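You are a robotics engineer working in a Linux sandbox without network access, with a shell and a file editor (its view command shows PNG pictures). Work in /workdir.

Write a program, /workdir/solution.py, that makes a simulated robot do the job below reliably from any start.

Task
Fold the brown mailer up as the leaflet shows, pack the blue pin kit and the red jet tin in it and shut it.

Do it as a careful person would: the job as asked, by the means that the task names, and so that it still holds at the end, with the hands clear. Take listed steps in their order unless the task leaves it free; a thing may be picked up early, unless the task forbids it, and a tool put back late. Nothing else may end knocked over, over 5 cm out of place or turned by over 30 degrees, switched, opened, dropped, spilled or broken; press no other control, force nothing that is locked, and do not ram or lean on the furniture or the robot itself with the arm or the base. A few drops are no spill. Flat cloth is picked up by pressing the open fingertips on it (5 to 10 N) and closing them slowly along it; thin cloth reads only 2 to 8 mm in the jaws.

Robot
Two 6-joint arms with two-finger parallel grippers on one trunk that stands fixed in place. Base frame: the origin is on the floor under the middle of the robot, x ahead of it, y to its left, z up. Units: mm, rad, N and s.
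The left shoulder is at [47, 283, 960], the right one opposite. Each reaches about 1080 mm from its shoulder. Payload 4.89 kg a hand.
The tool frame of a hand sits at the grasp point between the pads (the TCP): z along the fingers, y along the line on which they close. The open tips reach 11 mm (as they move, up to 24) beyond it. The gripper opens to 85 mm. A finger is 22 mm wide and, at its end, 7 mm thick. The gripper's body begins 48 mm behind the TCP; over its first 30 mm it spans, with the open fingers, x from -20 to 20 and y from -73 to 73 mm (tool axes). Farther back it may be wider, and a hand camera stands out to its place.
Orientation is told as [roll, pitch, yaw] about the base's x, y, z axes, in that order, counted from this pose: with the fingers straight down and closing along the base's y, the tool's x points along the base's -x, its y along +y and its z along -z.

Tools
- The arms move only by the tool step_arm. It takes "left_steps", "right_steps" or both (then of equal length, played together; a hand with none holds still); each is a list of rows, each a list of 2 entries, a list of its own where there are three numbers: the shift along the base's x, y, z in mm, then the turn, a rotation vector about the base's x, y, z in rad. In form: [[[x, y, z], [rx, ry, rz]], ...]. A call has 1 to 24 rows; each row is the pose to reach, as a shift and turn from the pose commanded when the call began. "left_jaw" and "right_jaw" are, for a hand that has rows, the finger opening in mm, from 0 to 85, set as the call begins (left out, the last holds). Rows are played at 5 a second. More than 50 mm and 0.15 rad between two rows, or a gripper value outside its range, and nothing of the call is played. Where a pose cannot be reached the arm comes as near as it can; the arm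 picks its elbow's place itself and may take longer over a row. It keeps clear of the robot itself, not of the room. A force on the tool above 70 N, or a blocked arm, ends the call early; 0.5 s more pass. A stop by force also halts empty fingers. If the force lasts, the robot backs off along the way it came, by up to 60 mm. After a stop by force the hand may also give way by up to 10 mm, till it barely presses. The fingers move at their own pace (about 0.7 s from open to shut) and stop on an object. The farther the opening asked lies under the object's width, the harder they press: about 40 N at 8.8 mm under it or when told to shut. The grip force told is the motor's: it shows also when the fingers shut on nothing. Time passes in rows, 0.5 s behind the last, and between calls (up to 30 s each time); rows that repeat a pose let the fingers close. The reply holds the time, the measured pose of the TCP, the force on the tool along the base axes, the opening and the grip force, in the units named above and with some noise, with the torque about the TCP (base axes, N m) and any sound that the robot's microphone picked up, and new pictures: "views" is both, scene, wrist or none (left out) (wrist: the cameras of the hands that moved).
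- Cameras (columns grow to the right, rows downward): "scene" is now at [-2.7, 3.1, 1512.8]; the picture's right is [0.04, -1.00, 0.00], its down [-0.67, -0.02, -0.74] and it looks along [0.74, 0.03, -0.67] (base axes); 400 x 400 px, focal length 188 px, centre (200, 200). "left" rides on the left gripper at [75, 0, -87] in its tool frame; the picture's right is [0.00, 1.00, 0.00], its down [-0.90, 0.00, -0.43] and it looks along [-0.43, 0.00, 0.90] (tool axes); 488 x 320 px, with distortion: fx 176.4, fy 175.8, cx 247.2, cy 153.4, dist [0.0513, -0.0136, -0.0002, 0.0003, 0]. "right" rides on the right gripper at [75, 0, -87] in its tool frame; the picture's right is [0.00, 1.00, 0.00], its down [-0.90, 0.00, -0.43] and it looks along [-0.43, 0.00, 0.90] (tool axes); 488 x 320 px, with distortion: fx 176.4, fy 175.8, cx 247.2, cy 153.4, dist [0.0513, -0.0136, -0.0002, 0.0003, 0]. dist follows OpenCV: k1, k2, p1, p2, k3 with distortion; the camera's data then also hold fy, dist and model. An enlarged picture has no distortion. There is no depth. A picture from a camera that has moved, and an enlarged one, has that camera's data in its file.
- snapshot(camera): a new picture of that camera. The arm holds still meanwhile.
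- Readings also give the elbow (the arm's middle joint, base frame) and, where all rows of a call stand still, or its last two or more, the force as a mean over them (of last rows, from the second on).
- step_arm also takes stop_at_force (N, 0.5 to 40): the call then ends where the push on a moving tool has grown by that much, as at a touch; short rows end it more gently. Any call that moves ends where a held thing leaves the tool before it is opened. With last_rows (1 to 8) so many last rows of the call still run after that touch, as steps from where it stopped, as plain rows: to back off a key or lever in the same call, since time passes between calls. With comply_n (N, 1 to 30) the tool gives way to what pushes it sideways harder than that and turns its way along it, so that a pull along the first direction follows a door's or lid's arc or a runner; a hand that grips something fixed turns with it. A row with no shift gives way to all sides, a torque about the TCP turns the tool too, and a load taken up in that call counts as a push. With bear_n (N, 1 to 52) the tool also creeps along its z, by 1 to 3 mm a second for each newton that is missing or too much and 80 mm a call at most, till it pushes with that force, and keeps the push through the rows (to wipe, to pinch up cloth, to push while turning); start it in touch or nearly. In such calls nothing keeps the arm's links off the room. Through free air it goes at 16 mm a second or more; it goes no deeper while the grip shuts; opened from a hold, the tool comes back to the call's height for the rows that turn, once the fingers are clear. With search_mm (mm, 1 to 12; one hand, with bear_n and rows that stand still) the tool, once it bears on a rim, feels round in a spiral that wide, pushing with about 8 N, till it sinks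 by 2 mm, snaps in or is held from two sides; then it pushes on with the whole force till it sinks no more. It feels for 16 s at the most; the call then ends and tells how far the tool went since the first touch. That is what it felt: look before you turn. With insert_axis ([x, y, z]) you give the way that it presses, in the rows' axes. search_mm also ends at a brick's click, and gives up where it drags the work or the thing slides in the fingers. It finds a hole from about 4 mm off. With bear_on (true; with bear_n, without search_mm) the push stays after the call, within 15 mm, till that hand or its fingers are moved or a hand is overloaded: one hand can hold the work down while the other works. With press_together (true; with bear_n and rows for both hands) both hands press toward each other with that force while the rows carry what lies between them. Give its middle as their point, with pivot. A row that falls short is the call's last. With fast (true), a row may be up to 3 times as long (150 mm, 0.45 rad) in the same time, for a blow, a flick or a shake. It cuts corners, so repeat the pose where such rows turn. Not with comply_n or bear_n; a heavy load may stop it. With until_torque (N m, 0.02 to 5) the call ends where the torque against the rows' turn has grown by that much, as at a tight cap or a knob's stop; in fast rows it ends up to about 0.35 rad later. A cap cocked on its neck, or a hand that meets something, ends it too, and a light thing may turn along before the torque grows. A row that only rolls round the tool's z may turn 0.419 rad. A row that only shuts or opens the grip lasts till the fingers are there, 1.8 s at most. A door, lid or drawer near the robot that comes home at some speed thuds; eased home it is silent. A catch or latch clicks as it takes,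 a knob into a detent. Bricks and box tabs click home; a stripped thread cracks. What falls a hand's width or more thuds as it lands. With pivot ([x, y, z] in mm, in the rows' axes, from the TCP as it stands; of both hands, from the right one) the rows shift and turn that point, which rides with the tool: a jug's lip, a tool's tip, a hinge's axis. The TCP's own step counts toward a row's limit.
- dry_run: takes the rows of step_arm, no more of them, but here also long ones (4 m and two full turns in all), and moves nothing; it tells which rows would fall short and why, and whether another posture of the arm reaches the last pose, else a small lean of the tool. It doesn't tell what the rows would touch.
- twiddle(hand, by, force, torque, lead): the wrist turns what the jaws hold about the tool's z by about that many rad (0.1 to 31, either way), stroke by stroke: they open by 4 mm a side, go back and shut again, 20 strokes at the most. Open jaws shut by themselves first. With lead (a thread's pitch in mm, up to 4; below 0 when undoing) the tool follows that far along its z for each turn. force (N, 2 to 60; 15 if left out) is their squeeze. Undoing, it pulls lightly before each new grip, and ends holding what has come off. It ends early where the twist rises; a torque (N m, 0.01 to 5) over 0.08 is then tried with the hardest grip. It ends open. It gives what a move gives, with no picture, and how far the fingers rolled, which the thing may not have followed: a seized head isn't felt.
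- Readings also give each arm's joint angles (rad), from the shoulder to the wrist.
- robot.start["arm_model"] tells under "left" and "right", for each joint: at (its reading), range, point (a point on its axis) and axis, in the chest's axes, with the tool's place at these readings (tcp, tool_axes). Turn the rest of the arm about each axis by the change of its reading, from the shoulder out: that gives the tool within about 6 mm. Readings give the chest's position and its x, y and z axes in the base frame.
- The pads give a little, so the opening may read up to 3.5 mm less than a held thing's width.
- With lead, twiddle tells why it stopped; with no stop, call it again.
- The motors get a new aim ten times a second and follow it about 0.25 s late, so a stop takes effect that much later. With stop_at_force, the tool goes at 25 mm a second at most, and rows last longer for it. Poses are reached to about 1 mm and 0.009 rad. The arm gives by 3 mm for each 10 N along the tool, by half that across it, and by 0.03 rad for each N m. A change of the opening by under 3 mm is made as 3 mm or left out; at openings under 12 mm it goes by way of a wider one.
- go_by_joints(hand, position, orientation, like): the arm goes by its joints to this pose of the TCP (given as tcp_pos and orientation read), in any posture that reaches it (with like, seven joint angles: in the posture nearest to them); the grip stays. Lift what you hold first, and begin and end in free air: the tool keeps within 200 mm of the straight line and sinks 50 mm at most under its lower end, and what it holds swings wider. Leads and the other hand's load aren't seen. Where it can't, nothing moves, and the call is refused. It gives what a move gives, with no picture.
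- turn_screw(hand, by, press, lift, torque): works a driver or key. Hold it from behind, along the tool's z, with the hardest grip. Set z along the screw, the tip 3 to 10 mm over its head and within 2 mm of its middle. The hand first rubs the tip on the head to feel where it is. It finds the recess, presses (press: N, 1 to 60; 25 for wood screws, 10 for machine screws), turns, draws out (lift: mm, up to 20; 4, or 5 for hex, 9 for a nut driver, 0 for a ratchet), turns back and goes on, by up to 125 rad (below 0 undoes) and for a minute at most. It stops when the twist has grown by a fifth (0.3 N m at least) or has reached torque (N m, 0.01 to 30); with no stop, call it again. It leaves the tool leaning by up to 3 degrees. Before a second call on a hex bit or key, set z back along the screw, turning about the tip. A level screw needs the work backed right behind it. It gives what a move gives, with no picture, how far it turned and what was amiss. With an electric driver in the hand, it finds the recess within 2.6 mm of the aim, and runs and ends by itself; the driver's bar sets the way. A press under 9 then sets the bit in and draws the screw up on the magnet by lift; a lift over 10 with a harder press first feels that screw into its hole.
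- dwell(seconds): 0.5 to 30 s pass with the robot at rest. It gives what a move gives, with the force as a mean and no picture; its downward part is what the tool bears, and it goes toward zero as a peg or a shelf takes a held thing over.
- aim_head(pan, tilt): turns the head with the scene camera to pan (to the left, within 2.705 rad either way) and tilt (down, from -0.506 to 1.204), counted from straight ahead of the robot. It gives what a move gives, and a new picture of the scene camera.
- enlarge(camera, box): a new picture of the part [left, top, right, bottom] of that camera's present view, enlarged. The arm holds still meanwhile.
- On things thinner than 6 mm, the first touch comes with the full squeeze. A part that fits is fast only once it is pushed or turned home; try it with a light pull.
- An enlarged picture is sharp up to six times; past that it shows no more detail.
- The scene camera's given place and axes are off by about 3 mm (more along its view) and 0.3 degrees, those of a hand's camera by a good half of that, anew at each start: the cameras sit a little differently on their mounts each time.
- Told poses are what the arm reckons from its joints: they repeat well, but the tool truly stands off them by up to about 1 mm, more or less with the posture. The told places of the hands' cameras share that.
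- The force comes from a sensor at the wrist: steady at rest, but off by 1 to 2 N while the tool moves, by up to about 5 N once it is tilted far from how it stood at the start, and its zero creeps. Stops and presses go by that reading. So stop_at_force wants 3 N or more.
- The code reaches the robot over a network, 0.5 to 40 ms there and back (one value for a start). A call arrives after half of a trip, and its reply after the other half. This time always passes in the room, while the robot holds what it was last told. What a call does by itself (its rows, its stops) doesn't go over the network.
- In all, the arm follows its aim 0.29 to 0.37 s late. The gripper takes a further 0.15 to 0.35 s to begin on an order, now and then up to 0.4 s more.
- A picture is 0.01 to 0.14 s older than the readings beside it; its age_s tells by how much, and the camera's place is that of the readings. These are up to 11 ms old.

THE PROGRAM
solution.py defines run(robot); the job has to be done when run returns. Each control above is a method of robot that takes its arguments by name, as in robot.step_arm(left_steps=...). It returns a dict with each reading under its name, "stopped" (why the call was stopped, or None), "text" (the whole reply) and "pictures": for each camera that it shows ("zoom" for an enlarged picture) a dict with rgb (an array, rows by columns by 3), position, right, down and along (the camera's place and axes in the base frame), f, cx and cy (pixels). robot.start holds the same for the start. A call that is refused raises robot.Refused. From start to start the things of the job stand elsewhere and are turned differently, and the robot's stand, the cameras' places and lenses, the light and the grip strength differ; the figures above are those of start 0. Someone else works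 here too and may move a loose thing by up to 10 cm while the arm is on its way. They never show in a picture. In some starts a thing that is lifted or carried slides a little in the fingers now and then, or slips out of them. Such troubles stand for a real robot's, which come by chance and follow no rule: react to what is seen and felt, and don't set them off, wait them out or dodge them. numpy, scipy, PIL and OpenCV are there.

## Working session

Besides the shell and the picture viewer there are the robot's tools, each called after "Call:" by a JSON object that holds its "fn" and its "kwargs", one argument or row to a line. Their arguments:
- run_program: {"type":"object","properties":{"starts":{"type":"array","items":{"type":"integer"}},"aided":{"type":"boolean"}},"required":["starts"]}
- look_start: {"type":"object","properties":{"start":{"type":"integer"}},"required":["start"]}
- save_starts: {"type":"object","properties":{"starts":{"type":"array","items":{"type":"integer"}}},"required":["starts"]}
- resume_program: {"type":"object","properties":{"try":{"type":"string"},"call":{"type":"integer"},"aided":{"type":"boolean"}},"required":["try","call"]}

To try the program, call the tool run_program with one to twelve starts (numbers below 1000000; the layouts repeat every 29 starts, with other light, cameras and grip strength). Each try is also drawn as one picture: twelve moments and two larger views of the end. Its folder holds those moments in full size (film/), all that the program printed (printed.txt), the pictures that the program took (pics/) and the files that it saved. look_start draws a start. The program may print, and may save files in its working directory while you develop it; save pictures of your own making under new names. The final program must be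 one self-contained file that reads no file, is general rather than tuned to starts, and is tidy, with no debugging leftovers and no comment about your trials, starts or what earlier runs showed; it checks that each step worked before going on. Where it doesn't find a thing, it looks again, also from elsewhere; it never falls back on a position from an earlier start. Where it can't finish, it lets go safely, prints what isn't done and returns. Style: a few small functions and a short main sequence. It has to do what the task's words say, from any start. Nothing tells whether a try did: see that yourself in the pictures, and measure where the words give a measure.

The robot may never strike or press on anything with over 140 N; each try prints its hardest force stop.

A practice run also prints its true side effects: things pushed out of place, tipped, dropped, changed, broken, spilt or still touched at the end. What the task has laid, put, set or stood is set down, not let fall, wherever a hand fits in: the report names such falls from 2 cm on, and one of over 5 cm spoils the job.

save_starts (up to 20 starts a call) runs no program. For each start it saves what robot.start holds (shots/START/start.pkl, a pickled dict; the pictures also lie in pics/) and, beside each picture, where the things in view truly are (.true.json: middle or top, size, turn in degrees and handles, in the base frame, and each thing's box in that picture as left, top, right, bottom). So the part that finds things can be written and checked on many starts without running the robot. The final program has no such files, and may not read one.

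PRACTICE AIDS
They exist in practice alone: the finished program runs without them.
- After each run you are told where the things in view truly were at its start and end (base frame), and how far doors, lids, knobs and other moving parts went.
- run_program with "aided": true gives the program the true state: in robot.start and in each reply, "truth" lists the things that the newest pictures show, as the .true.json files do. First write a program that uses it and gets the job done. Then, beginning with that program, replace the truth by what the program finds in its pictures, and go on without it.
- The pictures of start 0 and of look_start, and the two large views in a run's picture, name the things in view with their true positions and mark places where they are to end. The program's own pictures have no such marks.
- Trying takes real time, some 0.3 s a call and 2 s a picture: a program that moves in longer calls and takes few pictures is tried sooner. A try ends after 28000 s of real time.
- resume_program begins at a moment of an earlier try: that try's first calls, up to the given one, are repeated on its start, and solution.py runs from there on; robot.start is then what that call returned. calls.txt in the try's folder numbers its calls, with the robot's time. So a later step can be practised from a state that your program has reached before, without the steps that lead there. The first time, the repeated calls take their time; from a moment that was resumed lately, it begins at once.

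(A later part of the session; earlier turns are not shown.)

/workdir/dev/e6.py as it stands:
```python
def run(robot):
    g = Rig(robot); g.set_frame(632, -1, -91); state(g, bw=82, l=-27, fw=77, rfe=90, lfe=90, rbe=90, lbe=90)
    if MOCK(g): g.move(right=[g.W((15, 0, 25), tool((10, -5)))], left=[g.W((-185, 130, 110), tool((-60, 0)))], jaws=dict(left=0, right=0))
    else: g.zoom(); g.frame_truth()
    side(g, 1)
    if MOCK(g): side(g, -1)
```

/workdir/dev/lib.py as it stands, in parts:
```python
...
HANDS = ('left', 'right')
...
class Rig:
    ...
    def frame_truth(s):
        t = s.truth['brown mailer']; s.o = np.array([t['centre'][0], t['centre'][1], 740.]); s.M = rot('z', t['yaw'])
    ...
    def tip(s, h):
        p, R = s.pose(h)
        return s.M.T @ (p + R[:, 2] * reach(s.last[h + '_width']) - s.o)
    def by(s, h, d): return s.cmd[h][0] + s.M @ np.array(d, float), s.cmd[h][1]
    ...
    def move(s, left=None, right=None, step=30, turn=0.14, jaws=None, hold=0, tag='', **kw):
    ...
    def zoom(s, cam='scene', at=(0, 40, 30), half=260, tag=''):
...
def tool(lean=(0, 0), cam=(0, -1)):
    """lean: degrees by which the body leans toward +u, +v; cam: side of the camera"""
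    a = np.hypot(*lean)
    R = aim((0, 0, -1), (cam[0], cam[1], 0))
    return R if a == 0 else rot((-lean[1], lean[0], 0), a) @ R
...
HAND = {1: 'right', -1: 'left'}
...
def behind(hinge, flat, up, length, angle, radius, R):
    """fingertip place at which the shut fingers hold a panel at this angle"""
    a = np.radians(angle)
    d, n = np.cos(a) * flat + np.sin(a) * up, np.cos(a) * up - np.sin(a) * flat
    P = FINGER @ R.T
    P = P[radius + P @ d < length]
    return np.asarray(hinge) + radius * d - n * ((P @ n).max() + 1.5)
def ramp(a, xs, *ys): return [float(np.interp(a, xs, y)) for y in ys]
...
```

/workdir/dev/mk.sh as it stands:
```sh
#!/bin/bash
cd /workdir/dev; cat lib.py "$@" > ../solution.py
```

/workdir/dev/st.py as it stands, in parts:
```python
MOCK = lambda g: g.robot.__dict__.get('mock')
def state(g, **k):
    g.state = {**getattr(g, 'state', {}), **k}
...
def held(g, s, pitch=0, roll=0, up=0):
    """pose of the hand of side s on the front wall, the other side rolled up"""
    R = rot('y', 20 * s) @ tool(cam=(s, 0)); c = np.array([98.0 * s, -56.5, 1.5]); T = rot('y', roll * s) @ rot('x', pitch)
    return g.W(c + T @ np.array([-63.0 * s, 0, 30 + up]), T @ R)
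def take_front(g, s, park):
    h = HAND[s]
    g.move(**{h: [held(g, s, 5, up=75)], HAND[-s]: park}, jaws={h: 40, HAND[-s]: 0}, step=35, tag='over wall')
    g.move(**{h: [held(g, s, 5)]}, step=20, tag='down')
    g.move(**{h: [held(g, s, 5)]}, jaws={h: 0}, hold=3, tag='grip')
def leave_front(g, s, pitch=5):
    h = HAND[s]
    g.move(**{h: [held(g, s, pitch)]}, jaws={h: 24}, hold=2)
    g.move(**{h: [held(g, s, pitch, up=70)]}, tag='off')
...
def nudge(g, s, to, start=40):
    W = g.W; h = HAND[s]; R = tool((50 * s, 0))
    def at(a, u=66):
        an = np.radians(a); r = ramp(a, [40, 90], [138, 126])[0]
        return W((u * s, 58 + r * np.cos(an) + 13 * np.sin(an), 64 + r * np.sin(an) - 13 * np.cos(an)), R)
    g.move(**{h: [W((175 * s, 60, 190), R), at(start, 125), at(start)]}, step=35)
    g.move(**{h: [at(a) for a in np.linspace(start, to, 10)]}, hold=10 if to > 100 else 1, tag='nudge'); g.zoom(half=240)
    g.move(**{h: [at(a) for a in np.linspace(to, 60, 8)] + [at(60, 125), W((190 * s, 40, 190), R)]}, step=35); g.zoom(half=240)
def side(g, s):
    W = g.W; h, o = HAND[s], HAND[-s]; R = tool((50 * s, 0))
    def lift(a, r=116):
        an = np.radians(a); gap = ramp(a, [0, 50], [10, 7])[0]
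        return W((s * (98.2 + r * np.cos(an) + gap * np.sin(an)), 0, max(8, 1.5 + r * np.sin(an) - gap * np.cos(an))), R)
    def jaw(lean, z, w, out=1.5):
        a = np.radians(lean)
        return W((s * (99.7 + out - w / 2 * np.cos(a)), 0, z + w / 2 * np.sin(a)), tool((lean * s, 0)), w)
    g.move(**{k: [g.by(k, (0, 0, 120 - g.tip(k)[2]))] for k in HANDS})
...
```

```bash
cd /workdir/dev; cat e1.py e2.py | cut -c1-220; cat mock.py; cat model.py; ls ../runs/005_start2 ../runs/003_start0
```

```text
def run(robot):
    g = Rig(robot); g.frame_truth()
    Rv = aim((0,0,-1),(0,-1,0))
    Rc = aim((0,-0.43,-0.9),(0,-1,0))
    # camera straight above the blank
    def camat(p): 
        R = g.M @ Rc
        return g.o + g.M @ np.array(p,float) - R @ np.array([75,0,-87.]), R
    g.move(left=[(np.array([600,450,1030.]),DOWN)], right=[camat((0,120,330))], step=45)
    g.zoom('right')
    for box in ([94,20,254,125],[240,20,400,125],[94,100,254,205],[240,100,400,205]):
        robot.enlarge(camera='right', box=box)
    g.move(right=[camat((0,270,330))], step=45)
    robot.enlarge(camera='right', box=[147,50,347,181])
    # gripper shape
    g.move(right=[(np.array([620,-250,1000.]),DOWN)], step=45)
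    Rl = aim((0,-0.9,0.0),(0,0,1))
    g.move(left=[(np.array([620,100,1030.]),Rl)], step=45)
    for yaw in (90,):
      for w in (85,45,0):
        g.move(right=[(np.array([620,-250,1000.]),rot('z',yaw)@DOWN)], jaws={'right':w}, hold=5)
        robot.enlarge(camera='left', box=[147,50,347,181])
    g.move(right=[(np.array([620,-250,1000.]),DOWN)], hold=2)
    robot.enlarge(camera='left', box=[147,50,347,181])
def run(robot):
    g = Rig(robot); g.frame_truth(); W = g.W
    RD = tool(cam=(0, -1))
    g.move(left=[W((0, 30, 120), RD, 85), W((0, 30, 12), RD, 85)], jaws={'left': 85}, step=40, hold=2)
    g.move(left=[g.by('left', (0, 0, -25))], step=2, stop_at_force=4, tag='pin')
    g.move(left=[g.by('left', (0, 0, -3))], hold=1)
    g.move(left=[(g.cmd['left'][0] + (-75, 0, 0), rot('z', -5) @ g.cmd['left'][1])], step=10, hold=2, tag='drag')
    g.move(left=[g.by('left', (0, 0, 60))], hold=1)
    g.zoom(); g.frame_truth()
    RL = rot('y', -30) @ tool(cam=(-1, 0))
    RR = tool((15, -40))
    U = 50
    g.move(left=[W((-10, 40, 60), RL, 0), W((-10, 40, 20), RL, 0)], right=[W((U, -140, 120), RR), W((U, -140, 8), RR)], jaws={'left': 0, 'right': 0}, step=40, hold=2)
    g.move(left=[g.by('left', (0, 0, -25))], step=2, stop_at_force=4, tag='pin')
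    g.move(left=[g.by('left', (0, 0, -8))], hold=2)
    g.move(right=[W((U, -140, -20), RR), W((U, -110, -20), RR)], step=10, hold=1)
    def at(a, r=45):
        a = np.radians(a); d = np.array([0, -np.cos(a), np.sin(a)]); n = np.array([0, np.sin(a), np.cos(a)])
        s = 11 * abs(RR[:, 0] @ n) + 7 * abs(RR[:, 1] @ n)
        return W(np.array([U, -56.5, 1.5]) + r * d - n * (s + 1.5), RR)
    for a in (0, 10, 20, 40):
        g.move(right=[at(a)], step=5, hold=3); g.zoom(half=200)
    for a in (60, 90, 120, 150):
        g.move(right=[at(b) for b in range(40, a + 1, 10)], step=10, hold=3); g.zoom(half=200)
        g.move(right=[at(b) for b in range(a - 10, 0, -10)], step=10, hold=3); g.zoom(half=200, tag='free')
    robot.dwell(seconds=20); g.zoom(half=200)
    g.move(right=[W((U, -150, 30), RR), W((U, -150, 120), RR)])
    RR = tool(cam=(1, 0))
    g.move(right=[W((250, 0, 120), RR), W((250, 0, 8), RR)], step=40, hold=2)
    g.move(right=[W((250, 0, -6), RR)], step=2, stop_at_force=4, tag='table')
    z0 = g.tip('right')[2]
    g.move(right=[W((241, 0, z0), RR)], hold=1)
    g.move(right=[W((237.5, 0, z0), RR)], step=2, hold=2, tag='push')
    for k in range(4):
        g.move(right=[g.by('right', (-0.3 - 0.4 * k, 0, 5))], step=3, hold=2); g.zoom(half=200)
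"""kinematic stand-in for the robot: reports reach errors and clearances per call"""
import sys, os, pickle, json, numpy as np
from model import *
DOWN = np.diag([-1., 1, -1])
class Mock:
    class Refused(Exception): pass
    def __init__(s, start=2, verbose=True):
        s.mock = True; s.start = pickle.load(open(f'/workdir/shots/{start}/start.pkl', 'rb')); s.verbose = verbose
        s.start['truth'] = [t for c in ('scene', 'left', 'right') for t in json.load(open(f'/workdir/shots/{start}/pics/000_{c}.true.json'))['things']]
        s.p = {h: (np.array(s.start[h + '_tcp_pos']), DOWN.copy()) for h in ('left', 'right')}
        s.q = {h: ik(h, *s.p[h], home(h))[0] for h in s.p}; s.w = {h: 85 for h in s.p}; s.n = 0; s.rig = None; s.edge = 548
    def reply(s, stopped=None):
        r = dict(stopped=stopped, text='', t=0, pictures=s.start['pictures'])
        for h, (p, R) in s.p.items():
            r[h + '_tcp_pos'] = p.tolist(); r[h + '_orientation'] = Rot.from_matrix(R @ DOWN).as_euler('xyz').tolist()
            r[h + '_width'] = s.w[h]; r[h + '_wrist_force'] = [0, 0, 0]; r[h + '_wrist_torque'] = [0, 0, 0]; r[h + '_grip_force'] = 0; r[h + '_joint angles'] = np.insert(s.q[h], 2, 0).tolist()
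        return r
    def step_arm(s, **k):
        s.n += 1; p0 = dict(s.p); hs = [h for h in s.p if h + '_steps' in k]; n = len(k[hs[0] + '_steps']); stopped = None
        for h in hs: s.w[h] = k.get(h + '_jaw', s.w[h])
        worst = {}
        def rec(key, v, info=''):
            if key not in worst or v < worst[key][0]: worst[key] = (v, info)
        for i in range(n):
            for h in hs:
                d, rv = k[h + '_steps'][i]; s.p[h] = (p0[h][0] + d, Rot.from_rotvec(rv).as_matrix() @ p0[h][1])
                if 'stop_at_force' in k and d[2] < -0.9 * np.linalg.norm(d):
                    z = cloud(*s.p[h], s.w[h])['pad'][:, 2].min()
                    if z < 741: s.p[h] = (s.p[h][0] + (0, 0, 741 - z), s.p[h][1]); stopped = 'force'
            if (i % 2 == 1 and 'stop_at_force' not in k) or i == n - 1 or stopped:
                for h in hs:
                    q = s.q[h]; s.q[h], e = ik(h, *s.p[h], q); rec('reach', -e, f'{h} row{i} {np.round(s.q[h], 1)}')
                    rec('sing', 100 * abs(np.sin(s.q[h][4])), h); rec('elbow', 100 * s.q[h][2], h)
                C = {h: cloud(*s.p[h], s.w[h]) for h in s.p}; A = {h: caps(h, s.q[h]) for h in s.p}
                if np.linalg.norm(s.p['left'][0] - s.p['right'][0]) < 420:
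                    g = gap(C['left'], C['right']); rec('hands', g[0], f'{g[1:]} row{i}')
                    rec('arms', min(armgap(A['left'], C['right']), armgap(A['right'], C['left']), armarm(A['left'], A['right'])))
                for h in hs:
                    for part, P in C[h].items():
                        if part != 'pad': rec('table', np.maximum(P[:, 2] - 740, s.edge - P[:, 0]).min(), f'{h} {part}')
                    rec('table', min(max(p[2] - 740, s.edge - p[0]) - r for p, r in seg(A[h])), h + ' arm')
                    if s.rig and getattr(s.rig[0], 'state', None) is not None:
                        g = s.rig[0]; Pn = {k2: P @ g.M.T + g.o for k2, P in panels(g.state).items()}
                        for nm, P in Pn.items():
                            for part, Q in C[h].items():
                                if part != 'pad' and not (g.state.get(nm) is None and nm in g.state): rec('card', cKDTree(Q).query(P)[0].min() - 1.5, f'{h} {part} {nm} row{i}')
            if stopped: break
        lim = dict(reach=-1, sing=25, elbow=35, hands=15, arms=15, table=6, card=5)
        msg = [f'{k2}={v[0]:.0f} {v[1]}' for k2, v in worst.items() if v[0] < lim[k2]]
        if msg: print(s.n, s.rig and s.rig[1], '|', '; '.join(msg))
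        return s.reply(stopped)
    def go_by_joints(s, hand, position, orientation, like=None):
        s.p[hand] = (np.array(position), Rot.from_euler('xyz', orientation).as_matrix() @ DOWN)
        s.q[hand], e = ik(hand, *s.p[hand], s.q[hand] if like is None else np.array(like)[IDX]); return s.reply()
    def __getattr__(s, n): return lambda **k: s.reply()
def panels(st):
    out = {}
    def add(name, T, o, d, ax, half, L, key=None):
        a = st.get(key or name, 0)
        if a is None or T is None: return None
        o, d, ax = (np.array(x, float) for x in (o, d, ax)); Rh = Rot.from_rotvec(np.cross(d, (0, 0, 1)) * np.radians(a)).as_matrix()
        T2 = (T[0] @ Rh, T[0] @ (o - Rh @ o) + T[1])
        r, t = np.meshgrid(np.linspace(0, L, max(2, int(L / 4))), np.linspace(-1, 1, 30)); r, t = r.ravel(), t.ravel()
        lo, hi = (np.interp(r, half[0], half[k]) for k in (1, 2))
        out[name] = (o + r[:, None] * d + (lo + (hi - lo) * (t + 1) / 2)[:, None] * ax) @ T2[0].T + T2[1]
        return T2
    I = (np.eye(3), np.array([0, 0, 1.5])); c = lambda w: ([0], [-w], [w])
    F = add('fw', I, (0, -56.5, 0), (0, -1, 0), (1, 0, 0), c(95), 62); B = add('bw', I, (0, 56.5, 0), (0, 1, 0), (1, 0, 0), c(95), 63)
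    Ld = add('l', B, (0, 119.5, 0), (0, 1, 0), (1, 0, 0), c(87), 109.5); add('tf', Ld, (0, 229, 0), (0, 1, 0), (1, 0, 0), ([0, 40, 56], [-82, -82, -66], [82, 82, 66]), 56.5)
    for s, n in ((1, 'r'), (-1, 'l')):
        ear = ([0, 27, 51], [2.5] * 3, [60, 58.5, 44])
        add(n + 'fe', F, (95 * s, -56.5, 0), (s, 0, 0), (0, -1, 0), ear, 51); add(n + 'be', B, (95 * s, 56.5, 0), (s, 0, 0), (0, 1, 0), ear, 51)
        add(n + 'lw', Ld, (87 * s, 119.5, 0), (s, 0, 0), (0, 1, 0), ([0, 20, 40, 54], [2, 9, 27, 48], [102, 96, 88, 83]), 54)
        O = add(n + 'ow', I, (98.2 * s, 0, 0), (s, 0, 0), (0, 1, 0), c(58), 63.2); T = add(n + 'wt', O, (161.4 * s, 0, 0), (s, 0, 0), (0, 1, 0), c(53), 6.6)
        add(n + 'iw', T, (168 * s, 0, 0), (s, 0, 0), (0, 1, 0), c(52), 60)
    return out
if __name__ == '__main__':
    os.chdir('/tmp'); ns = {}; exec(open('/workdir/solution.py').read(), ns); ns['run'](Mock(int(sys.argv[1]) if len(sys.argv) > 1 else 2))
"""offline arm / hand model for reach and clearance checks"""
import pickle, numpy as np
from scipy.spatial.transform import Rotation as Rot
from scipy.spatial import cKDTree
from scipy.optimize import least_squares
AM = pickle.load(open('/workdir/shots/0/start.pkl', 'rb'))['arm_model']
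IDX = [0, 1, 3, 4, 5, 6]
def fk(h, q):
    m = AM[h]; R = np.eye(3); t = np.zeros(3); pts = []
    for i, a in zip(IDX, q):
        p = np.array(m['point'][i]); Ri = Rot.from_rotvec(np.array(m['axis'][i]) * (a - m['at'][i])).as_matrix()
        pts.append(R @ p + t + (0, 0, 960))
        t = R @ (p - Ri @ p) + t; R = R @ Ri
    return R @ np.array(m['tcp']) + t + (0, 0, 960), R @ np.array(m['tool_axes']).T, pts
def home(h): return np.array(AM[h]['at'])[IDX]
def ik(h, p, R, q0):
    lo, hi = np.array(AM[h]['range'])[IDX].T
    def f(q):
        P, Q, _ = fk(h, q)
        return np.r_[P - p, 300 * Rot.from_matrix(Q @ R.T).as_rotvec(), 0.01 * (q - q0)]
    r = least_squares(f, np.clip(q0, lo + 1e-4, hi - 1e-4), bounds=(lo, hi), xtol=1e-5, ftol=1e-5, max_nfev=40)
    return r.x, np.linalg.norm(r.fun[:6])
def box(x, y, z, s=3):
    g = [np.linspace(a, b, max(2, int(abs(b - a) / s) + 1)) for a, b in (x, y, z)]
    P = np.stack(np.meshgrid(*g, indexing='ij'), -1); m = np.ones(P.shape[:3], bool); m[1:-1, 1:-1, 1:-1] = False
    return P[m]
def link(a, b, r, hx):
    a, b = np.array(a, float), np.array(b, float); L = np.linalg.norm(b - a); d = (b - a) / L; n = np.array([-d[1], d[0]])
    P = box((-hx, hx), (-r * .8, L + r * .8), (-r, r)); yz = a + P[:, 1:2] * d + P[:, 2:3] * n
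    return np.c_[P[:, 0], yz]
def cyl(r, z0, z1):
    a, z = np.meshgrid(np.linspace(0, 2 * np.pi, 40), np.arange(z0, z1, 6.)); return np.c_[r * np.cos(a.ravel()), r * np.sin(a.ravel()), z.ravel()]
_c = {}
def hand(w):
    """dict of point clouds in the tool frame"""
    w = round(w)
    if w in _c: return _c[w]
    Z = 138.4; s = np.arcsin((w / 2 - 5.6) / 57.5); t = np.radians(40) - s
    J = np.array([13.2 + 57.5 * np.sin(s), 60.9 + 57.5 * np.cos(s) - Z]); C = J + (18, -6.5); tip = J[1] + 44.5
    D = np.array([30.6, 54.9 - Z]); K = D + (31.5 * np.cos(t) + 4.1 * np.sin(t), 31.5 * np.sin(t) - 4.1 * np.cos(t))
    pad = box((-11, 11), (w / 2, w / 2 + 7.3), (tip - 37.5, tip), 1.8)
    back = box((-7.5, 7.5), (w / 2 + 7, w / 2 + 14), (tip - 37, tip - 17))
    links = np.vstack([link((w / 2 + 10, tip - 33), C, 5, 7.5), link(J, C, 6, 13), link(C, K, 6, 11), link(K, D, 6, 10), link((13.2, 60.9 - Z), J, 6, 19.5)])
    two = lambda P: np.vstack([P, P * (1, -1, 1)])
    body = np.vstack([box((-30, 30), (-42, 42), (-100, -68), 5), cyl(38, -160, -90), cyl(42, -285, -160), box((-58, -36), (-18, 18), (-165, -125), 5)])
    cam = np.vstack([box((65, 100), (-14, 14), (-118, -82), 4), box((36, 85), (-5, 5), (-140, -110), 5)])
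    _c[w] = dict(pad=two(pad), link=two(np.vstack([back, links])), body=body, cam=cam)
    return _c[w]
def cloud(p, R, w): return {k: P @ R.T + p for k, P in hand(w).items()}
def caps(h, q):
    _, R, P = fk(h, q); ax = Rot.from_rotvec(np.array(AM[h]['axis'][0]) * (q[0] - AM[h]['at'][0])).apply(AM[h]['axis'][1]) * (1 if h == 'left' else -1)
    e = P[2] - ax * 131
    u = (P[5] - P[4]); w3 = P[5] - R[:, 2] * 100; d5 = (w3 - P[4]) / np.linalg.norm(w3 - P[4])
    return [(P[1], e, 55), (e, P[2], 58), (P[2], P[3], 42), (P[3] + ax * 20, P[4], 42), (P[4] - d5 * 25, w3, 42)]
def seg(c, n=12): return [(a + (b - a) * t, r) for a, b, r in c for t in np.linspace(0, 1, n)]
def gap(A, B):
    return min((cKDTree(P).query(Q)[0].min(), k, l) for k, P in A.items() for l, Q in B.items())
def armgap(ca, B):
    S = seg(ca); T = cKDTree(np.vstack(list(B.values())))
    return min(T.query(p)[0] - r for p, r in S)
def armarm(ca, cb):
    A, B = seg(ca), seg(cb); return min(np.linalg.norm(p - q) - r - s for p, r in A for q, s in B)
../runs/003_start0:
calls.txt
film
film.png
pics
printed.txt
solution.py

../runs/005_start2:
calls.txt
film
film.png
log.txt
pics
printed.txt
solution.py
```

```bash
cd /workdir; tail -n 22 runs/005_start2/log.txt | cut -c1-200; echo; grep -n -i "push\|fric\|edge" runs/006_start2/log.txt runs/007_start2/log.txt | cut -c1-200 | head -20; cat runs/021*/calls.txt | cut -c1-90 | sed -n '1,6p;68,78p'
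```

```text
1  t3 l[-434.8, -55.6, 271.4] w85.2 F[-0.2, 0.3, -0.6] r[57.8, 50.9, 238.6] w85.2 F[1.5, 0.4, 0.7] right hand out of reach, approached as far as the arm can: row 9 (row 9: joint 3 at its end (1 is at 
2 PIC  bw=-0 fw=0 lbe=0 llw=0 low=-0 l=-0 rbe=0 rfe=-0 riw=0 rlw=0 row=-0 rwt=0 ([0.0, 0.0, 1.0], -85.0, 0)
3  t4 l[-434.7, -55.6, 271.4] w85.2 F[0.1, 0.1, -0.8] r[58.3, 51.8, 238.8] w85.2 F[1.1, 0.5, 1.0] right hand out of reach, approached as far as the arm can: row 1 (row 1: joint 3 at its end (1 is at t
4  t7 l[-434.6, -55.8, 271.4] w85.2 F[-0.2, 0.2, -0.4] r[300.0, -352.8, 278.5] w85.2 F[-0.3, 0.1, 0.3] right joints allow a turn about the tool's z of: [3.142, -2.793]
5  t11 l[-73.0, -67.4, 282.2] w85.2 F[-0.9, -1.2, 1.7] r[299.9, -352.8, 278.6] w85.2 F[-0.2, 0.6, 0.1] left joints allow a turn about the tool's z of: [3.142, -3.142]
6  t15 l[-73.2, -67.5, 282.2] w85.2 F[-1.0, -1.0, 2.0] r[298.9, -353.8, 278.8] w85.2 F[-0.3, 0.4, 0.5] right joints allow a turn about the tool's z of: [4.712, -1.222]
7  t18 l[-73.2, -67.5, 282.2] w85.2 F[-0.9, -1.3, 1.6] r[297.8, -353.7, 269.1] w45.2 F[-0.2, 0.4, 0.6] right joints allow a turn about the tool's z of: [4.712, -1.222]
8  t20 l[-73.2, -67.5, 282.2] w85.2 F[-1.2, -1.2, 1.9] r[297.4, -353.7, 265.9] w0.0 F[-0.2, 0.4, 0.6] right joints allow a turn about the tool's z of: [4.712, -1.222]
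9  t24 l[-73.2, -67.5, 282.2] w85.2 F[-1.0, -1.2, 1.8] r[299.7, -351.2, 266.0] w0.0 F[-0.6, 0.3, -0.2] right joints allow a turn about the tool's z of: [3.142, -2.793]

runs/006_start2/log.txt:11:11 push t18 l[-50.6, 35.3, 3.6] w0.0 F[-0.5, -2.0, 6.8] r[45.7, -131.3, 1.1] w0.0 F[0.1, 0.3, 0.8] right joints allow a turn about the tool's z of: [2.618, -3.316]
runs/006_start2/log.txt:12:12 push t20 l[-50.6, 35.3, 3.6] w0.0 F[-0.4, -2.0, 6.7] r[44.9, -130.6, 1.5] w0.0 F[0.6, 0.7, 0.4] right joints allow a turn about the tool's z of: [2.618, -3.316]
runs/006_start2/log.txt:13:13 push t21 l[-50.6, 35.3, 3.6] w0.0 F[-0.4, -1.9, 6.8] r[45.0, -129.2, 1.6] w0.0 F[0.1, 0.4, 0.2] right joints allow a turn about the tool's z of: [2.618, -3.316]
runs/006_start2/log.txt:14:14 push t22 l[-50.7, 35.7, 3.6] w0.0 F[-0.5, -1.0, 6.5] r[45.1, -128.3, 1.8] w0.0 F[0.4, -1.1, 0.4] right joints allow a turn about the tool's z of: [2.618, -3.316]
runs/007_start2/log.txt:7:7 push t13 l[-10.2, 15.4, 7.7] w51.2 F[-0.6, -2.7, 12.8] r[44.4, -131.4, 3.5] w0.0 F[0.5, -0.4, 0.9] 
runs/007_start2/log.txt:8:8 push t14 l[-10.2, 15.4, 7.7] w51.2 F[-0.9, -2.7, 12.9] r[44.5, -129.4, 2.8] w0.0 F[0.4, -0.6, 0.8] 
runs/007_start2/log.txt:9:9 push t16 l[-10.2, 15.5, 7.7] w51.2 F[-0.6, -2.2, 12.7] r[44.5, -129.0, 3.0] w0.0 F[0.7, -3.5, 0.7] 
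runs/007_start2/log.txt:10:10 push t17 l[-10.1, 15.8, 7.7] w50.8 F[-0.3, -1.0, 12.4] r[44.5, -128.3, 3.1] w0.0 F[0.5, -4.5, 0.9] 
runs/007_start2/log.txt:11:11 push t18 l[-10.3, 16.0, 7.7] w50.8 F[-0.7, -1.2, 12.3] r[44.4, -127.2, 3.3] w0.0 F[0.2, -4.7, 1.0] 
runs/007_start2/log.txt:12:12 push t20 l[-10.3, 16.2, 7.7] w51.2 F[-0.9, -0.1, 11.6] r[44.5, -126.1, 3.3] w0.0 F[0.9, -4.9, 0.8] 
1 3.5 s step_arm
2 5.6 s step_arm
3 7.8 s step_arm
4 11.8 s step_arm
5 13.5 s step_arm
6 13.5 s enlarge
68 169.5 s step_arm
69 169.5 s enlarge
70 173.6 s step_arm
71 173.6 s enlarge
72 175.6 s step_arm
73 176.5 s step_arm
74 176.5 s enlarge
75 178.0 s step_arm
76 182.2 s step_arm
77 184.6 s step_arm
78 186.6 s step_arm
```

```bash
cd /workdir; for r in 006 007 008; do echo == $r; sed -n '4,26p' runs/${r}_start2/log.txt | cut -c1-150; done; tail -n 22 runs/007_start2/solution.py | cut -c1-200
```

```text
== 006
4 pin t10 l[-50.6, 35.3, 4.1] w0.0 F[0.2, -0.1, 2.2] r[45.2, -140.2, 3.5] w0.0 F[0.1, 1.0, 0.2] left joints allow a turn about the tool's z of: [3.316
5  t11 l[-50.6, 35.3, 3.6] w0.0 F[-0.4, -2.0, 6.8] r[45.1, -140.3, 3.6] w0.0 F[0.2, 1.0, 0.3] left joints allow a turn about the tool's z of: [3.316, 
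6 PIC  bw=0 fw=0 lbe=0 lfe=0 liw=-0 llw=0 low=0 lwt=-0 l=-0 rfe=-0 row=0 rwt=-0 ([0.0, 0.0, 1.0], -85.0, 0)
7 z t12 l[-50.6, 35.3, 3.6] w0.0 F[-0.3, -1.8, 6.7] r[45.4, -134.0, 2.3] w0.0 F[-0.4, 0.4, 0.5] right joints allow a turn about the tool's z of: [2.61
8 z t14 l[-50.6, 35.3, 3.6] w0.0 F[-0.5, -1.9, 6.8] r[45.6, -134.3, 1.2] w0.0 F[-0.4, 0.5, 0.5] right joints allow a turn about the tool's z of: [2.61
9 z t16 l[-50.6, 35.3, 3.6] w0.0 F[-0.5, -2.1, 6.9] r[45.6, -134.3, 1.3] w0.0 F[-0.3, 0.3, 0.4] right joints allow a turn about the tool's z of: [2.61
10  t16 l[-50.6, 35.3, 3.6] w0.0 F[-0.3, -2.1, 6.9] r[45.6, -134.3, 1.3] w0.0 F[-0.3, 0.2, 0.5] right joints allow a turn about the tool's z of: [2.61
11 push t18 l[-50.6, 35.3, 3.6] w0.0 F[-0.5, -2.0, 6.8] r[45.7, -131.3, 1.1] w0.0 F[0.1, 0.3, 0.8] right joints allow a turn about the tool's z of: [2
12 push t20 l[-50.6, 35.3, 3.6] w0.0 F[-0.4, -2.0, 6.7] r[44.9, -130.6, 1.5] w0.0 F[0.6, 0.7, 0.4] right joints allow a turn about the tool's z of: [2
13 push t21 l[-50.6, 35.3, 3.6] w0.0 F[-0.4, -1.9, 6.8] r[45.0, -129.2, 1.6] w0.0 F[0.1, 0.4, 0.2] right joints allow a turn about the tool's z of: [2
14 push t22 l[-50.7, 35.7, 3.6] w0.0 F[-0.5, -1.0, 6.5] r[45.1, -128.3, 1.8] w0.0 F[0.4, -1.1, 0.4] right joints allow a turn about the tool's z of: [
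15  t25 l[-50.7, 35.8, 3.6] w0.0 F[-0.5, -0.8, 6.6] r[45.1, -126.0, 17.2] w0.0 F[0.0, 0.3, 0.0] right joints allow a turn about the tool's z of: [2.61
16 PIC  bw=0 fw=0 lbe=0 lfe=0 liw=-0 llw=0 low=0 lwt=-0 l=-0 rfe=-0 row=0 rwt=-0 ([0.2, 2.0, 1.0], -85.0, 0)
17  t26 l[-50.7, 35.8, 3.6] w0.0 F[-0.7, -0.5, 6.8] r[45.4, -119.8, 32.1] w0.0 F[0.8, 0.1, 0.2] right joints allow a turn about the tool's z of: [2.61
18 PIC  bw=0 fw=0 lbe=0 lfe=0 liw=-0 llw=0 low=0 lwt=-0 l=-0 rfe=-0 row=0 rwt=-0 ([0.2, 2.0, 1.0], -85.0, 0)
19  t30 l[-50.7, 35.8, 3.6] w0.0 F[-0.3, -0.8, 6.6] r[44.9, -69.8, 34.9] w0.0 F[0.2, 0.6, -0.1] right joints allow a turn about the tool's z of: [2.79
20 PIC  bw=0 fw=0 lbe=0 lfe=0 liw=-0 llw=0 low=0 lwt=-0 l=-0 rfe=-0 row=0 rwt=-0 ([0.2, 2.0, 1.0], -85.0, 0)
21  t32 l[-50.7, 35.8, 3.6] w0.0 F[-0.6, -0.4, 6.7] r[45.1, -130.1, 35.0] w0.0 F[0.4, 0.7, -0.3] right joints allow a turn about the tool's z of: [2.6
22 PIC  bw=0 fw=0 lbe=0 lfe=0 liw=-0 llw=0 low=0 lwt=-0 l=-0 rfe=-0 row=0 rwt=-0 ([0.2, 2.0, 1.0], -85.0, 0)
23 PIC  bw=0 fw=0 lbe=0 lfe=0 liw=-0 llw=0 low=0 lwt=-0 l=-0 rfe=-0 row=0 rwt=-0 ([0.2, 2.0, 1.0], -85.0, 0)
== 007
4 pin t10 l[-10.2, 15.2, 8.1] w50.4 F[-0.3, -0.9, 2.3] r[44.7, -140.2, 3.0] w0.0 F[0.6, -0.1, 0.6]  stopped in row 9 (left hand): 
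5  t11 l[-10.2, 15.4, 7.7] w51.2 F[-0.4, -2.8, 12.8] r[44.7, -140.4, 3.2] w0.0 F[0.7, -0.3, 0.7] 
6 PIC  bw=0 fw=0 lbe=0 lfe=0 liw=-0 low=0 lwt=-0 l=-0 rbe=0 rfe=0 row=0 rwt=-0 ([0.0, 0.0, 1.0], -85.0, 0)
7 push t13 l[-10.2, 15.4, 7.7] w51.2 F[-0.6, -2.7, 12.8] r[44.4, -131.4, 3.5] w0.0 F[0.5, -0.4, 0.9] 
8 push t14 l[-10.2, 15.4, 7.7] w51.2 F[-0.9, -2.7, 12.9] r[44.5, -129.4, 2.8] w0.0 F[0.4, -0.6, 0.8] 
9 push t16 l[-10.2, 15.5, 7.7] w51.2 F[-0.6, -2.2, 12.7] r[44.5, -129.0, 3.0] w0.0 F[0.7, -3.5, 0.7] 
10 push t17 l[-10.1, 15.8, 7.7] w50.8 F[-0.3, -1.0, 12.4] r[44.5, -128.3, 3.1] w0.0 F[0.5, -4.5, 0.9] 
11 push t18 l[-10.3, 16.0, 7.7] w50.8 F[-0.7, -1.2, 12.3] r[44.4, -127.2, 3.3] w0.0 F[0.2, -4.7, 1.0] 
12 push t20 l[-10.3, 16.2, 7.7] w51.2 F[-0.9, -0.1, 11.6] r[44.5, -126.1, 3.3] w0.0 F[0.9, -4.9, 0.8] 
13  t22 l[-10.3, 16.3, 7.7] w51.2 F[-0.7, -0.2, 11.7] r[44.7, -126.0, 8.4] w0.0 F[0.5, -3.2, -0.6] 
14 PIC  bw=0 fw=4 lbe=0 lfe=0 liw=-0 low=0 lwt=-0 l=0 rbe=0 rfe=0 row=0 rwt=-0 ([0.3, 3.0, 1.0], -84.0, 0)
15  t24 l[-10.3, 16.3, 7.7] w51.2 F[-0.7, -0.2, 12.0] r[44.6, -123.2, 18.0] w0.0 F[0.7, -0.4, 0.8] 
16 PIC  bw=0 fw=0 lbe=0 lfe=0 liw=-0 low=0 lwt=-0 l=0 rbe=0 rfe=0 row=0 rwt=-0 ([0.3, 3.0, 1.0], -84.0, 0)
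17  t26 l[-10.3, 16.3, 7.7] w51.2 F[-0.4, -0.2, 12.0] r[44.2, -117.7, 31.7] w0.0 F[0.8, -0.5, -0.1] 
18 PIC  bw=0 fw=0 lbe=0 lfe=0 liw=-0 low=0 lwt=-0 l=0 rbe=0 rfe=0 row=0 rwt=-0 ([0.3, 3.0, 1.0], -84.0, 0)
19  t28 l[-10.3, 16.3, 7.7] w51.2 F[-0.7, -0.4, 12.2] r[44.6, -70.6, 35.5] w0.0 F[0.7, -0.9, 0.5] 
20 PIC  bw=0 fw=0 lbe=0 lfe=0 low=0 lwt=-0 l=0 rbe=0 rfe=0 riw=-0 row=0 rwt=-0 ([0.3, 3.0, 1.0], -84.0, 0)
21  t31 l[-10.3, 16.2, 7.7] w51.2 F[-0.5, -0.2, 12.0] r[44.5, -130.1, 35.9] w0.0 F[0.5, -0.1, 0.7] 
22 PIC  bw=0 fw=0 lbe=0 lfe=0 liw=-0 low=0 lwt=-0 l=-0 rbe=0 rfe=0 row=0 rwt=-0 ([0.3, 3.0, 1.0], -84.0, 0)
23 PIC  bw=0 fw=0 lbe=0 lfe=0 liw=-0 low=0 lwt=-0 l=-0 rbe=0 rfe=-0 row=0 rwt=-0 ([0.3, 3.0, 1.0], -84.0, 0)
== 008
4 pin t10 l[29.5, 39.9, 8.7] w0.0 F[-0.4, -0.6, 2.2] r[29.0, -139.9, 0.4] w0.0 F[-0.0, 0.8, 0.4]  stopped in row 8 (left hand): 
5  t11 l[29.5, 40.0, 8.4] w0.0 F[-1.7, -4.8, 17.3] r[29.0, -140.2, 0.6] w0.0 F[0.3, 0.7, 0.1] 
6 PIC  bw=0 fw=0 lbe=0 lfe=-0 low=0 lwt=-0 l=-0 rbe=0 rfe=0 rlw=0 row=0 rwt=-0 ([0.1, 1.0, 1.0], -85.0, 0)
7 push t12 l[29.5, 40.0, 8.4] w0.0 F[-1.7, -5.2, 17.0] r[29.5, -131.1, 0.7] w0.0 F[-0.1, 0.6, 0.2] 
8 push t14 l[29.4, 41.1, 8.5] w0.0 F[-1.8, -1.2, 16.8] r[29.0, -128.0, 0.6] w0.0 F[0.9, -5.7, 1.3] 
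9  t16 l[28.7, 43.0, 8.5] w0.0 F[-1.3, 3.7, 14.9] r[29.4, -109.7, 21.8] w0.0 F[0.2, -0.1, -0.2] 
10 PIC  bw=0 fw=-0 lbe=0 lfe=0 low=0 lwt=-0 l=-0 rbe=0 rfe=0 rlw=0 row=0 rwt=-0 ([-0.5, 6.1, 1.0], -85.0, 0)
11  t19 l[28.6, 42.9, 8.5] w0.0 F[-1.5, 3.6, 14.8] r[29.6, -94.6, 34.7] w0.0 F[-0.8, -0.7, 0.1] 
12 PIC  bw=0 fw=-0 lbe=0 lfe=0 low=0 lwt=-0 l=-0 rbe=0 rfe=0 rlw=0 row=0 rwt=-0 ([-0.5, 6.1, 1.0], -85.0, 0)
13  t21 l[28.6, 42.7, 8.5] w0.0 F[-1.4, 3.3, 14.9] r[29.3, -135.0, 34.5] w0.0 F[0.1, -0.1, -0.1] 
14 PIC  bw=0 fw=-0 lbe=0 lfe=0 low=0 lwt=-0 l=-0 rbe=0 rfe=0 rlw=0 row=0 rwt=-0 ([-0.5, 6.1, 1.0], -85.0, 0)
15  t22 l[28.7, 42.7, 8.5] w0.0 F[-1.2, 3.0, 14.9] r[29.1, -115.2, 7.7] w0.0 F[-0.3, -0.6, 0.3] 
16  t25 l[28.7, 42.6, 8.5] w0.0 F[-1.1, 3.2, 14.9] r[29.4, -69.1, 35.0] w0.0 F[-0.4, -0.5, 0.0] 
17 PIC  bw=0 fw=-0 lbe=0 lfe=0 low=0 lwt=-0 l=-0 rbe=0 rfe=0 rlw=0 row=0 rwt=-0 ([-0.5, 6.1, 1.0], -85.0, 0)
18  t28 l[28.7, 42.6, 8.5] w0.0 F[-1.7, 2.5, 14.8] r[29.7, -134.9, 34.5] w0.0 F[-0.6, -0.1, 0.1] 
19 PIC  bw=0 fw=-0 lbe=0 lfe=0 low=0 lwt=-0 l=-0 rbe=0 rfe=0 rlw=0 row=0 rwt=-0 ([-0.5, 6.1, 1.0], -85.0, 0)
20  t29 l[28.7, 42.5, 8.5] w0.0 F[-1.3, 2.6, 14.8] r[29.6, -115.0, 7.7] w0.0 F[-0.2, -0.2, -0.3] 
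21  t32 l[28.7, 42.5, 8.5] w0.0 F[-1.4, 2.4, 14.9] r[29.4, -50.0, 34.9] w0.0 F[0.3, -1.0, 0.0] 
22 PIC  bw=0 fw=-0 lbe=0 lfe=0 low=0 l=-0 rbe=0 rfe=0 riw=-0 rlw=0 row=0 rwt=-0 ([-0.5, 6.1, 1.0], -85.0, 0)
23  t35 l[28.8, 42.4, 8.5] w0.0 F[-1.9, 2.5, 15.1] r[29.3, -135.1, 35.0] w0.0 F[-0.4, -0.4, -0.1] 
24 PIC  bw=0 fw=-0 lbe=0 lfe=0 low=0 lwt=-0 l=-0 rbe=0 rfe=0 rlw=0 row=0 rwt=-0 ([-0.5, 6.1, 1.0], -85.0, 0)
25  t37 l[28.8, 42.4, 8.5] w0.0 F[-1.3, 2.4, 15.0] r[29.4, -115.2, 7.7] w0.0 F[-0.6, -0.4, 0.3] 
26 PIC  bw=0 fw=-0 lbe=0 lfe=0 low=0 lwt=-0 l=-0 rbe=0 rfe=0 rlw=0 row=0 rwt=-0 ([-0.5, 6.1, 1.0], -85.0, 0)
    return 11 * abs(R[2, 0]) + (7 + w / 2) * abs(R[2, 1])
def run(robot):
    g = Rig(robot); g.frame_truth(); W = g.W
    RL = tool((0, 0)); RR = tool((25, 0), )
    RL = rot('y', -25) @ tool(cam=(-1, 0))
    g.move(left=[W((-10, 15, 120), RL, 50), W((-10, 15, 20), RL, 50)], right=[W((45, -140, 120), RR), W((45, -140, 12), RR)], jaws={'left': 50, 'right': 0}, step=40, hold=2)
    g.move(right=[W((45, -140, -6), RR)], step=2, stop_at_force=3, tag='table')
    z0 = g.tip('right')[2]
    g.move(right=[W((45, -140, z0 + 1), RR)], hold=3)
    g.move(left=[g.by('left', (0, 0, -25))], step=2, stop_at_force=4, tag='pin')
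    g.move(left=[g.by('left', (0, 0, -6))], hold=3)
    g.zoom()
    for v in (-131, -129, -128, -127, -126, -125):
        g.move(right=[W((45, v, z0 + 1), RR)], hold=3, tag='push')
    def at(a, r=57.5):
        a = np.radians(a); return W((45, -56.5 - 11 - r * np.cos(a), z0 + 1 + r * np.sin(a)), RR)
    g.move(right=[at(a) for a in (2, 4, 6)], hold=3); g.zoom()
    g.move(right=[at(a) for a in (9, 12, 15)], hold=3); g.zoom()
    g.move(right=[at(a) for a in (20, 25, 30)], hold=3); g.zoom()
    g.move(right=[W((45, -105, 25), RR), W((45, -85, 25), RR), W((45, -70, 35), RR)], step=8, hold=3); g.zoom()
    g.move(right=[W((45, -130, 35), RR)], step=8, hold=3); g.zoom()
    robot.dwell(seconds=10); g.zoom()
```

```bash
cd /workdir/dev; python3 - <<'P'
s=open('st.py').read()
i=s.index('def side(g, s):')
s=s[:i]+'''def look(g, tag=''):
    g.zoom(half=220, tag=tag)
    if not MOCK(g): g.frame_truth()
def raise_side(g, s):
    W = g.W; h, o = HAND[s], HAND[-s]; R = tool((50 * s, 0))
    def lift(a, r=112):
        an = np.radians(a); gap = ramp(a, [0, 50], [10, 7])[0]
        return W((s * (98.2 + r * np.cos(an) + gap * np.sin(an)), 0, max(8, 1.5 + r * np.sin(an) - gap * np.cos(an))), R)
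    g.move(**{k: [g.by(k, (0, 0, 120 - g.tip(k)[2]))] for k in HANDS})
    take_front(g, -s, [W((200 * s, 0, 130), R)])
    g.move(**{o: [held(g, -s, -1)]})
    if s > 0: nudge(g, s, 110); state(g, l=0, bw=85)
    state(g, **{h[0] + 'ow': None})
    g.move(**{h: [W((255 * s, 0, 100), R), W((255 * s, 0, 30), R)]})
    g.move(**{o: [held(g, -s, 0, 10)]}, step=4, turn=0.04, hold=1, tag='tip')
    g.move(**{h: [W((245 * s, 0, 9), R), lift(0)]}, step=12, tag='under'); g.zoom(half=240)
    g.move(**{o: [held(g, -s, 0)], h: [lift(14)]}, step=4, turn=0.04, tag='level'); g.zoom(half=240)
    g.move(**{h: [lift(a) for a in range(20, 86, 5)]}, tag='flap up'); look(g)
    def crease(a):
        R = tool((ramp(a, [0, 100], [50, 25])[0] * s, 0))
        return W(behind((s * ramp(a, [0, 100], [99.5, 96])[0], 0, 66), Z, -s * U, 60, a, 45, R), R)
    g.move(**{h: [crease(a) for a in range(0, 101, 10)]}, tag='crease'); g.zoom(half=200)
    g.move(**{h: [crease(a) for a in range(90, 19, -14)] + [W((135 * s, 0, 135), R), W((190 * s, 0, 140), R)]}, tag='back')
    g.move(**{o: [g.cmd[o]]}, jaws={o: 20}, hold=2, tag='let go'); look(g)
def roll_side(g, s):
    W = g.W; h, o = HAND[s], HAND[-s]; R = tool((50 * s, 0))
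    def jaw(lean, z, w, out=1.5):
        a = np.radians(lean)
        return W((s * (99.7 + out - w / 2 * np.cos(a)), 0, z + w / 2 * np.sin(a)), tool((lean * s, 0)), w)
    g.move(**{o: [held(g, -s, 1)]}, hold=1)
    g.move(**{o: [held(g, -s, 1)]}, jaws={o: 0}, hold=3, tag='grip')
    nudge(g, s, 94, 52); look(g)
    g.move(**{h: [W((190 * s, 0, 120), R), jaw(58, 50, 0, 75)]})
    g.move(**{h: [jaw(58, 30, 62, 70)]}, jaws={h: 62}, hold=1)
    g.move(**{h: [jaw(58, 39, 62, 20), jaw(58, 39, 62)]}, step=6, tag='spread')
    g.move(**{h: [jaw(48.6, 21, 62)]}, step=4, tag='roll'); g.zoom(half=200)
    for w, a, z in ((54, 42, 22), (46, 34, 22.5), (38, 26.5, 22.5), (30.5, 18, 21.5), (23, 10, 21), (17, 4, 21)):
        g.move(**{h: [jaw(a, z, w)]}, jaws={h: w}, turn=0.08, hold=1, tag='close')
        if w in (46, 30.5, 23, 17): g.zoom(half=200)
    g.move(**{h: [jaw(0, 19, 12.5, 0)]}, jaws={h: 12.5}, hold=1, tag='close'); g.zoom(half=200)
    g.move(**{h: [jaw(0, 18, 9.7, 0)]}, jaws={h: 0}, hold=3, tag='pinch'); g.zoom(half=200)
    g.move(**{h: [jaw(0, 19, 9.7, 0)]}, jaws={h: 20}, hold=2, tag='open')
    for _ in range(2):
        if not g.move(**{h: [jaw(0, 100, 9.7, 0)]}, tag='up')['stopped']: break
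    state(g, **{h[0] + k: 90 for k in ('ow', 'wt', 'iw')})
    leave_front(g, -s, 1); look(g, 'free')
'''
open('st.py','w').write(s)
s=open('e6.py').read().replace("    side(g, 1)\n    if MOCK(g): side(g, -1)","    raise_side(g, 1); roll_side(g, 1)\n    if MOCK(g): raise_side(g, -1); roll_side(g, -1)")
open('e6.py','w').write(s)
P
./mk.sh st.py e6.py; time python3 mock.py 2 | cut -c1-200
```

```text
5 grip | card=-1 left link fw row1
6  | card=-1 left link fw row0
8 nudge | card=0 right link tf row1
9  | card=1 right link tf row7
11 tip | card=-1 left link fw row3
13 level | card=-1 left link fw row3
17 let go | card=-0 left link fw row1
18  | card=0 left link fw row1
19 grip | card=-1 left link fw row1
21 nudge | card=-1 right link tf row7
22  | card=-1 right link tf row1
34 pinch | card=1 right link rfe row1
37  | card=1 left link fw row1
42 grip | card=-1 right link fw row1
43  | card=-1 right link fw row0
45 tip | card=-1 right link fw row1
47 level | card=-1 right link fw row3
51 let go | card=-0 right link fw row1
52  | card=0 right link fw row1
53 grip | card=-1 right link fw row1
55 nudge | card=-1 left link tf row7
56  | card=-1 left link tf row1
68 pinch | card=1 left link lfe row1
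71  | card=1 right link fw row1
real	0m29.538s
user	0m29.478s
sys	0m0.088s
```

Call:
{"fn": "resume_program", "kwargs": {
  "try": "runs/021_start2",
  "call": 74,
  "aided": true
}}

```text
start 2: the program ran to its end; ended at 252 s after 57 calls; force stops 0; side effects: none; picture: runs/023_start2/film.png
truly, at the start (base frame, mm): brown mailer middle [708.0, 0.0, 741.0], turned -85.0 degrees; blue pin kit middle [789.0, 340.0, 749.0], turned -41.0 degrees; brown mailer inside top [712.0, 0.0, 743.0], turned -85.0 degrees; red jet tin middle [772.0, -315.0, 749.0], turned 118.0 degrees; brown mailer left inner wall middle [692.0, 199.0, 741.0], turned to 0.0 degrees (shut 90.0, open 0.0); brown mailer left wall top middle [695.0, 164.0, 741.0], turned to 0.0 degrees (shut 90.0, open 0.0); brown mailer left outer wall middle [698.0, 130.0, 741.0], turned to -0.0 degrees (shut 90.0, open 0.0); brown mailer left front ear middle [612.0, 113.0, 741.0], turned to -0.0 degrees (shut 90.0, open 0.0); brown mailer left back ear middle [785.0, 127.0, 741.0], turned to 0.0 degrees (shut 90.0, open 0.0); brown mailer left lid wing middle [874.0, 124.0, 741.0], turned to 0.0 degrees (shut 90.0, open 0.0); brown mailer right front ear middle [632.0, -127.0, 741.0], turned to -0.0 degrees (shut 90.0, open 0.0); brown mailer right inner wall middle [725.0, -198.0, 741.0], turned to 0.0 degrees (shut 90.0, open 0.0); brown mailer right wall top middle [722.0, -164.0, 741.0], turned to 0.0 degrees (shut 90.0, open 0.0); brown mailer right outer wall middle [719.0, -129.0, 741.0], turned to -0.0 degrees (shut 90.0, open 0.0); brown mailer front wall middle [621.0, -7.0, 741.0], turned to 0.0 degrees (shut 90.0, open 0.0); brown mailer back wall middle [796.0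, 7.0, 741.0], turned to -0.0 degrees (shut 90.0, open 0.0)
truly, at the end (base frame, mm): brown mailer middle [633.0, -2.0, 741.0], turned -91.0 degrees; blue pin kit middle [789.0, 340.0, 749.0], turned -41.0 degrees; brown mailer inside top [637.0, -2.0, 743.0], turned -91.0 degrees; red jet tin middle [772.0, -315.0, 749.0], turned 118.0 degrees; brown mailer right inner wall middle [631.0, -113.0, 814.0], turned to 43.9 degrees (shut 90.0, open 0.0); brown mailer right lid wing middle [702.0, -113.0, 859.0], turned to 0.8 degrees (shut 90.0, open 0.0); brown mailer right wall top middle [630.0, -140.0, 793.0], turned to 52.4 degrees (shut 90.0, open 0.0); brown mailer right front ear middle [597.0, -97.0, 773.0], turned to 89.2 degrees (shut 90.0, open 0.0); brown mailer right back ear middle [667.0, -99.0, 775.0], turned to 85.4 degrees (shut 90.0, open 0.0); brown mailer right outer wall middle [631.0, -120.0, 766.0], turned to 50.1 degrees (shut 90.0, open 0.0); brown mailer front wall middle [574.0, -1.0, 773.0], turned to 86.1 degrees (shut 90.0, open 0.0); brown mailer left front ear middle [601.0, 94.0, 773.0], turned to 88.6 degrees (shut 90.0, open 0.0); brown mailer lid middle [704.0, -3.0, 859.0], turned to 0.9 degrees (shut 90.0, open 0.0); brown mailer left back ear middle [670.0, 95.0, 775.0], turned to 83.9 degrees (shut 90.0, open 0.0); brown mailer back wall middle [693.0, -3.0, 773.0], turned to 82.3 degrees (shut 90.0, open 0.0); brown mailer tuck flap middle [714.0, -3.0, 941.0], turned to 1.0 degrees (shut 90.0, open 0.0)
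truly, parts that move: brown mailer left inner wall turns from 90 (shut) to 0 (open) degrees: 0 at the start, 0 to 0 on the way, 0 at the end; brown mailer left wall top turns from 90 (shut) to 0 (open) degrees: 0 at the start, 0 to 0.6 on the way, 0.6 at the end; brown mailer left outer wall turns from 90 (shut) to 0 (open) degrees: -0 at the start, -0 to 9.5 on the way, 0.6 at the end; brown mailer left front ear turns from 90 (shut) to 0 (open) degrees: -0 at the start, -0 to 88.8 on the way, 88.6 at the end; brown mailer left back ear turns from 90 (shut) to 0 (open) degrees: 0 at the start, 0 to 84.2 on the way, 83.9 at the end; brown mailer left lid wing turns from 90 (shut) to 0 (open) degrees: 0 at the start, 0 to 1.5 on the way, 1.3 at the end; brown mailer right front ear turns from 90 (shut) to 0 (open) degrees: -0 at the start, -0 to 90 on the way, 89.2 at the end; brown mailer right inner wall turns from 90 (shut) to 0 (open) degrees: 0 at the start, 0 to 78.7 on the way, 43.9 at the end
```

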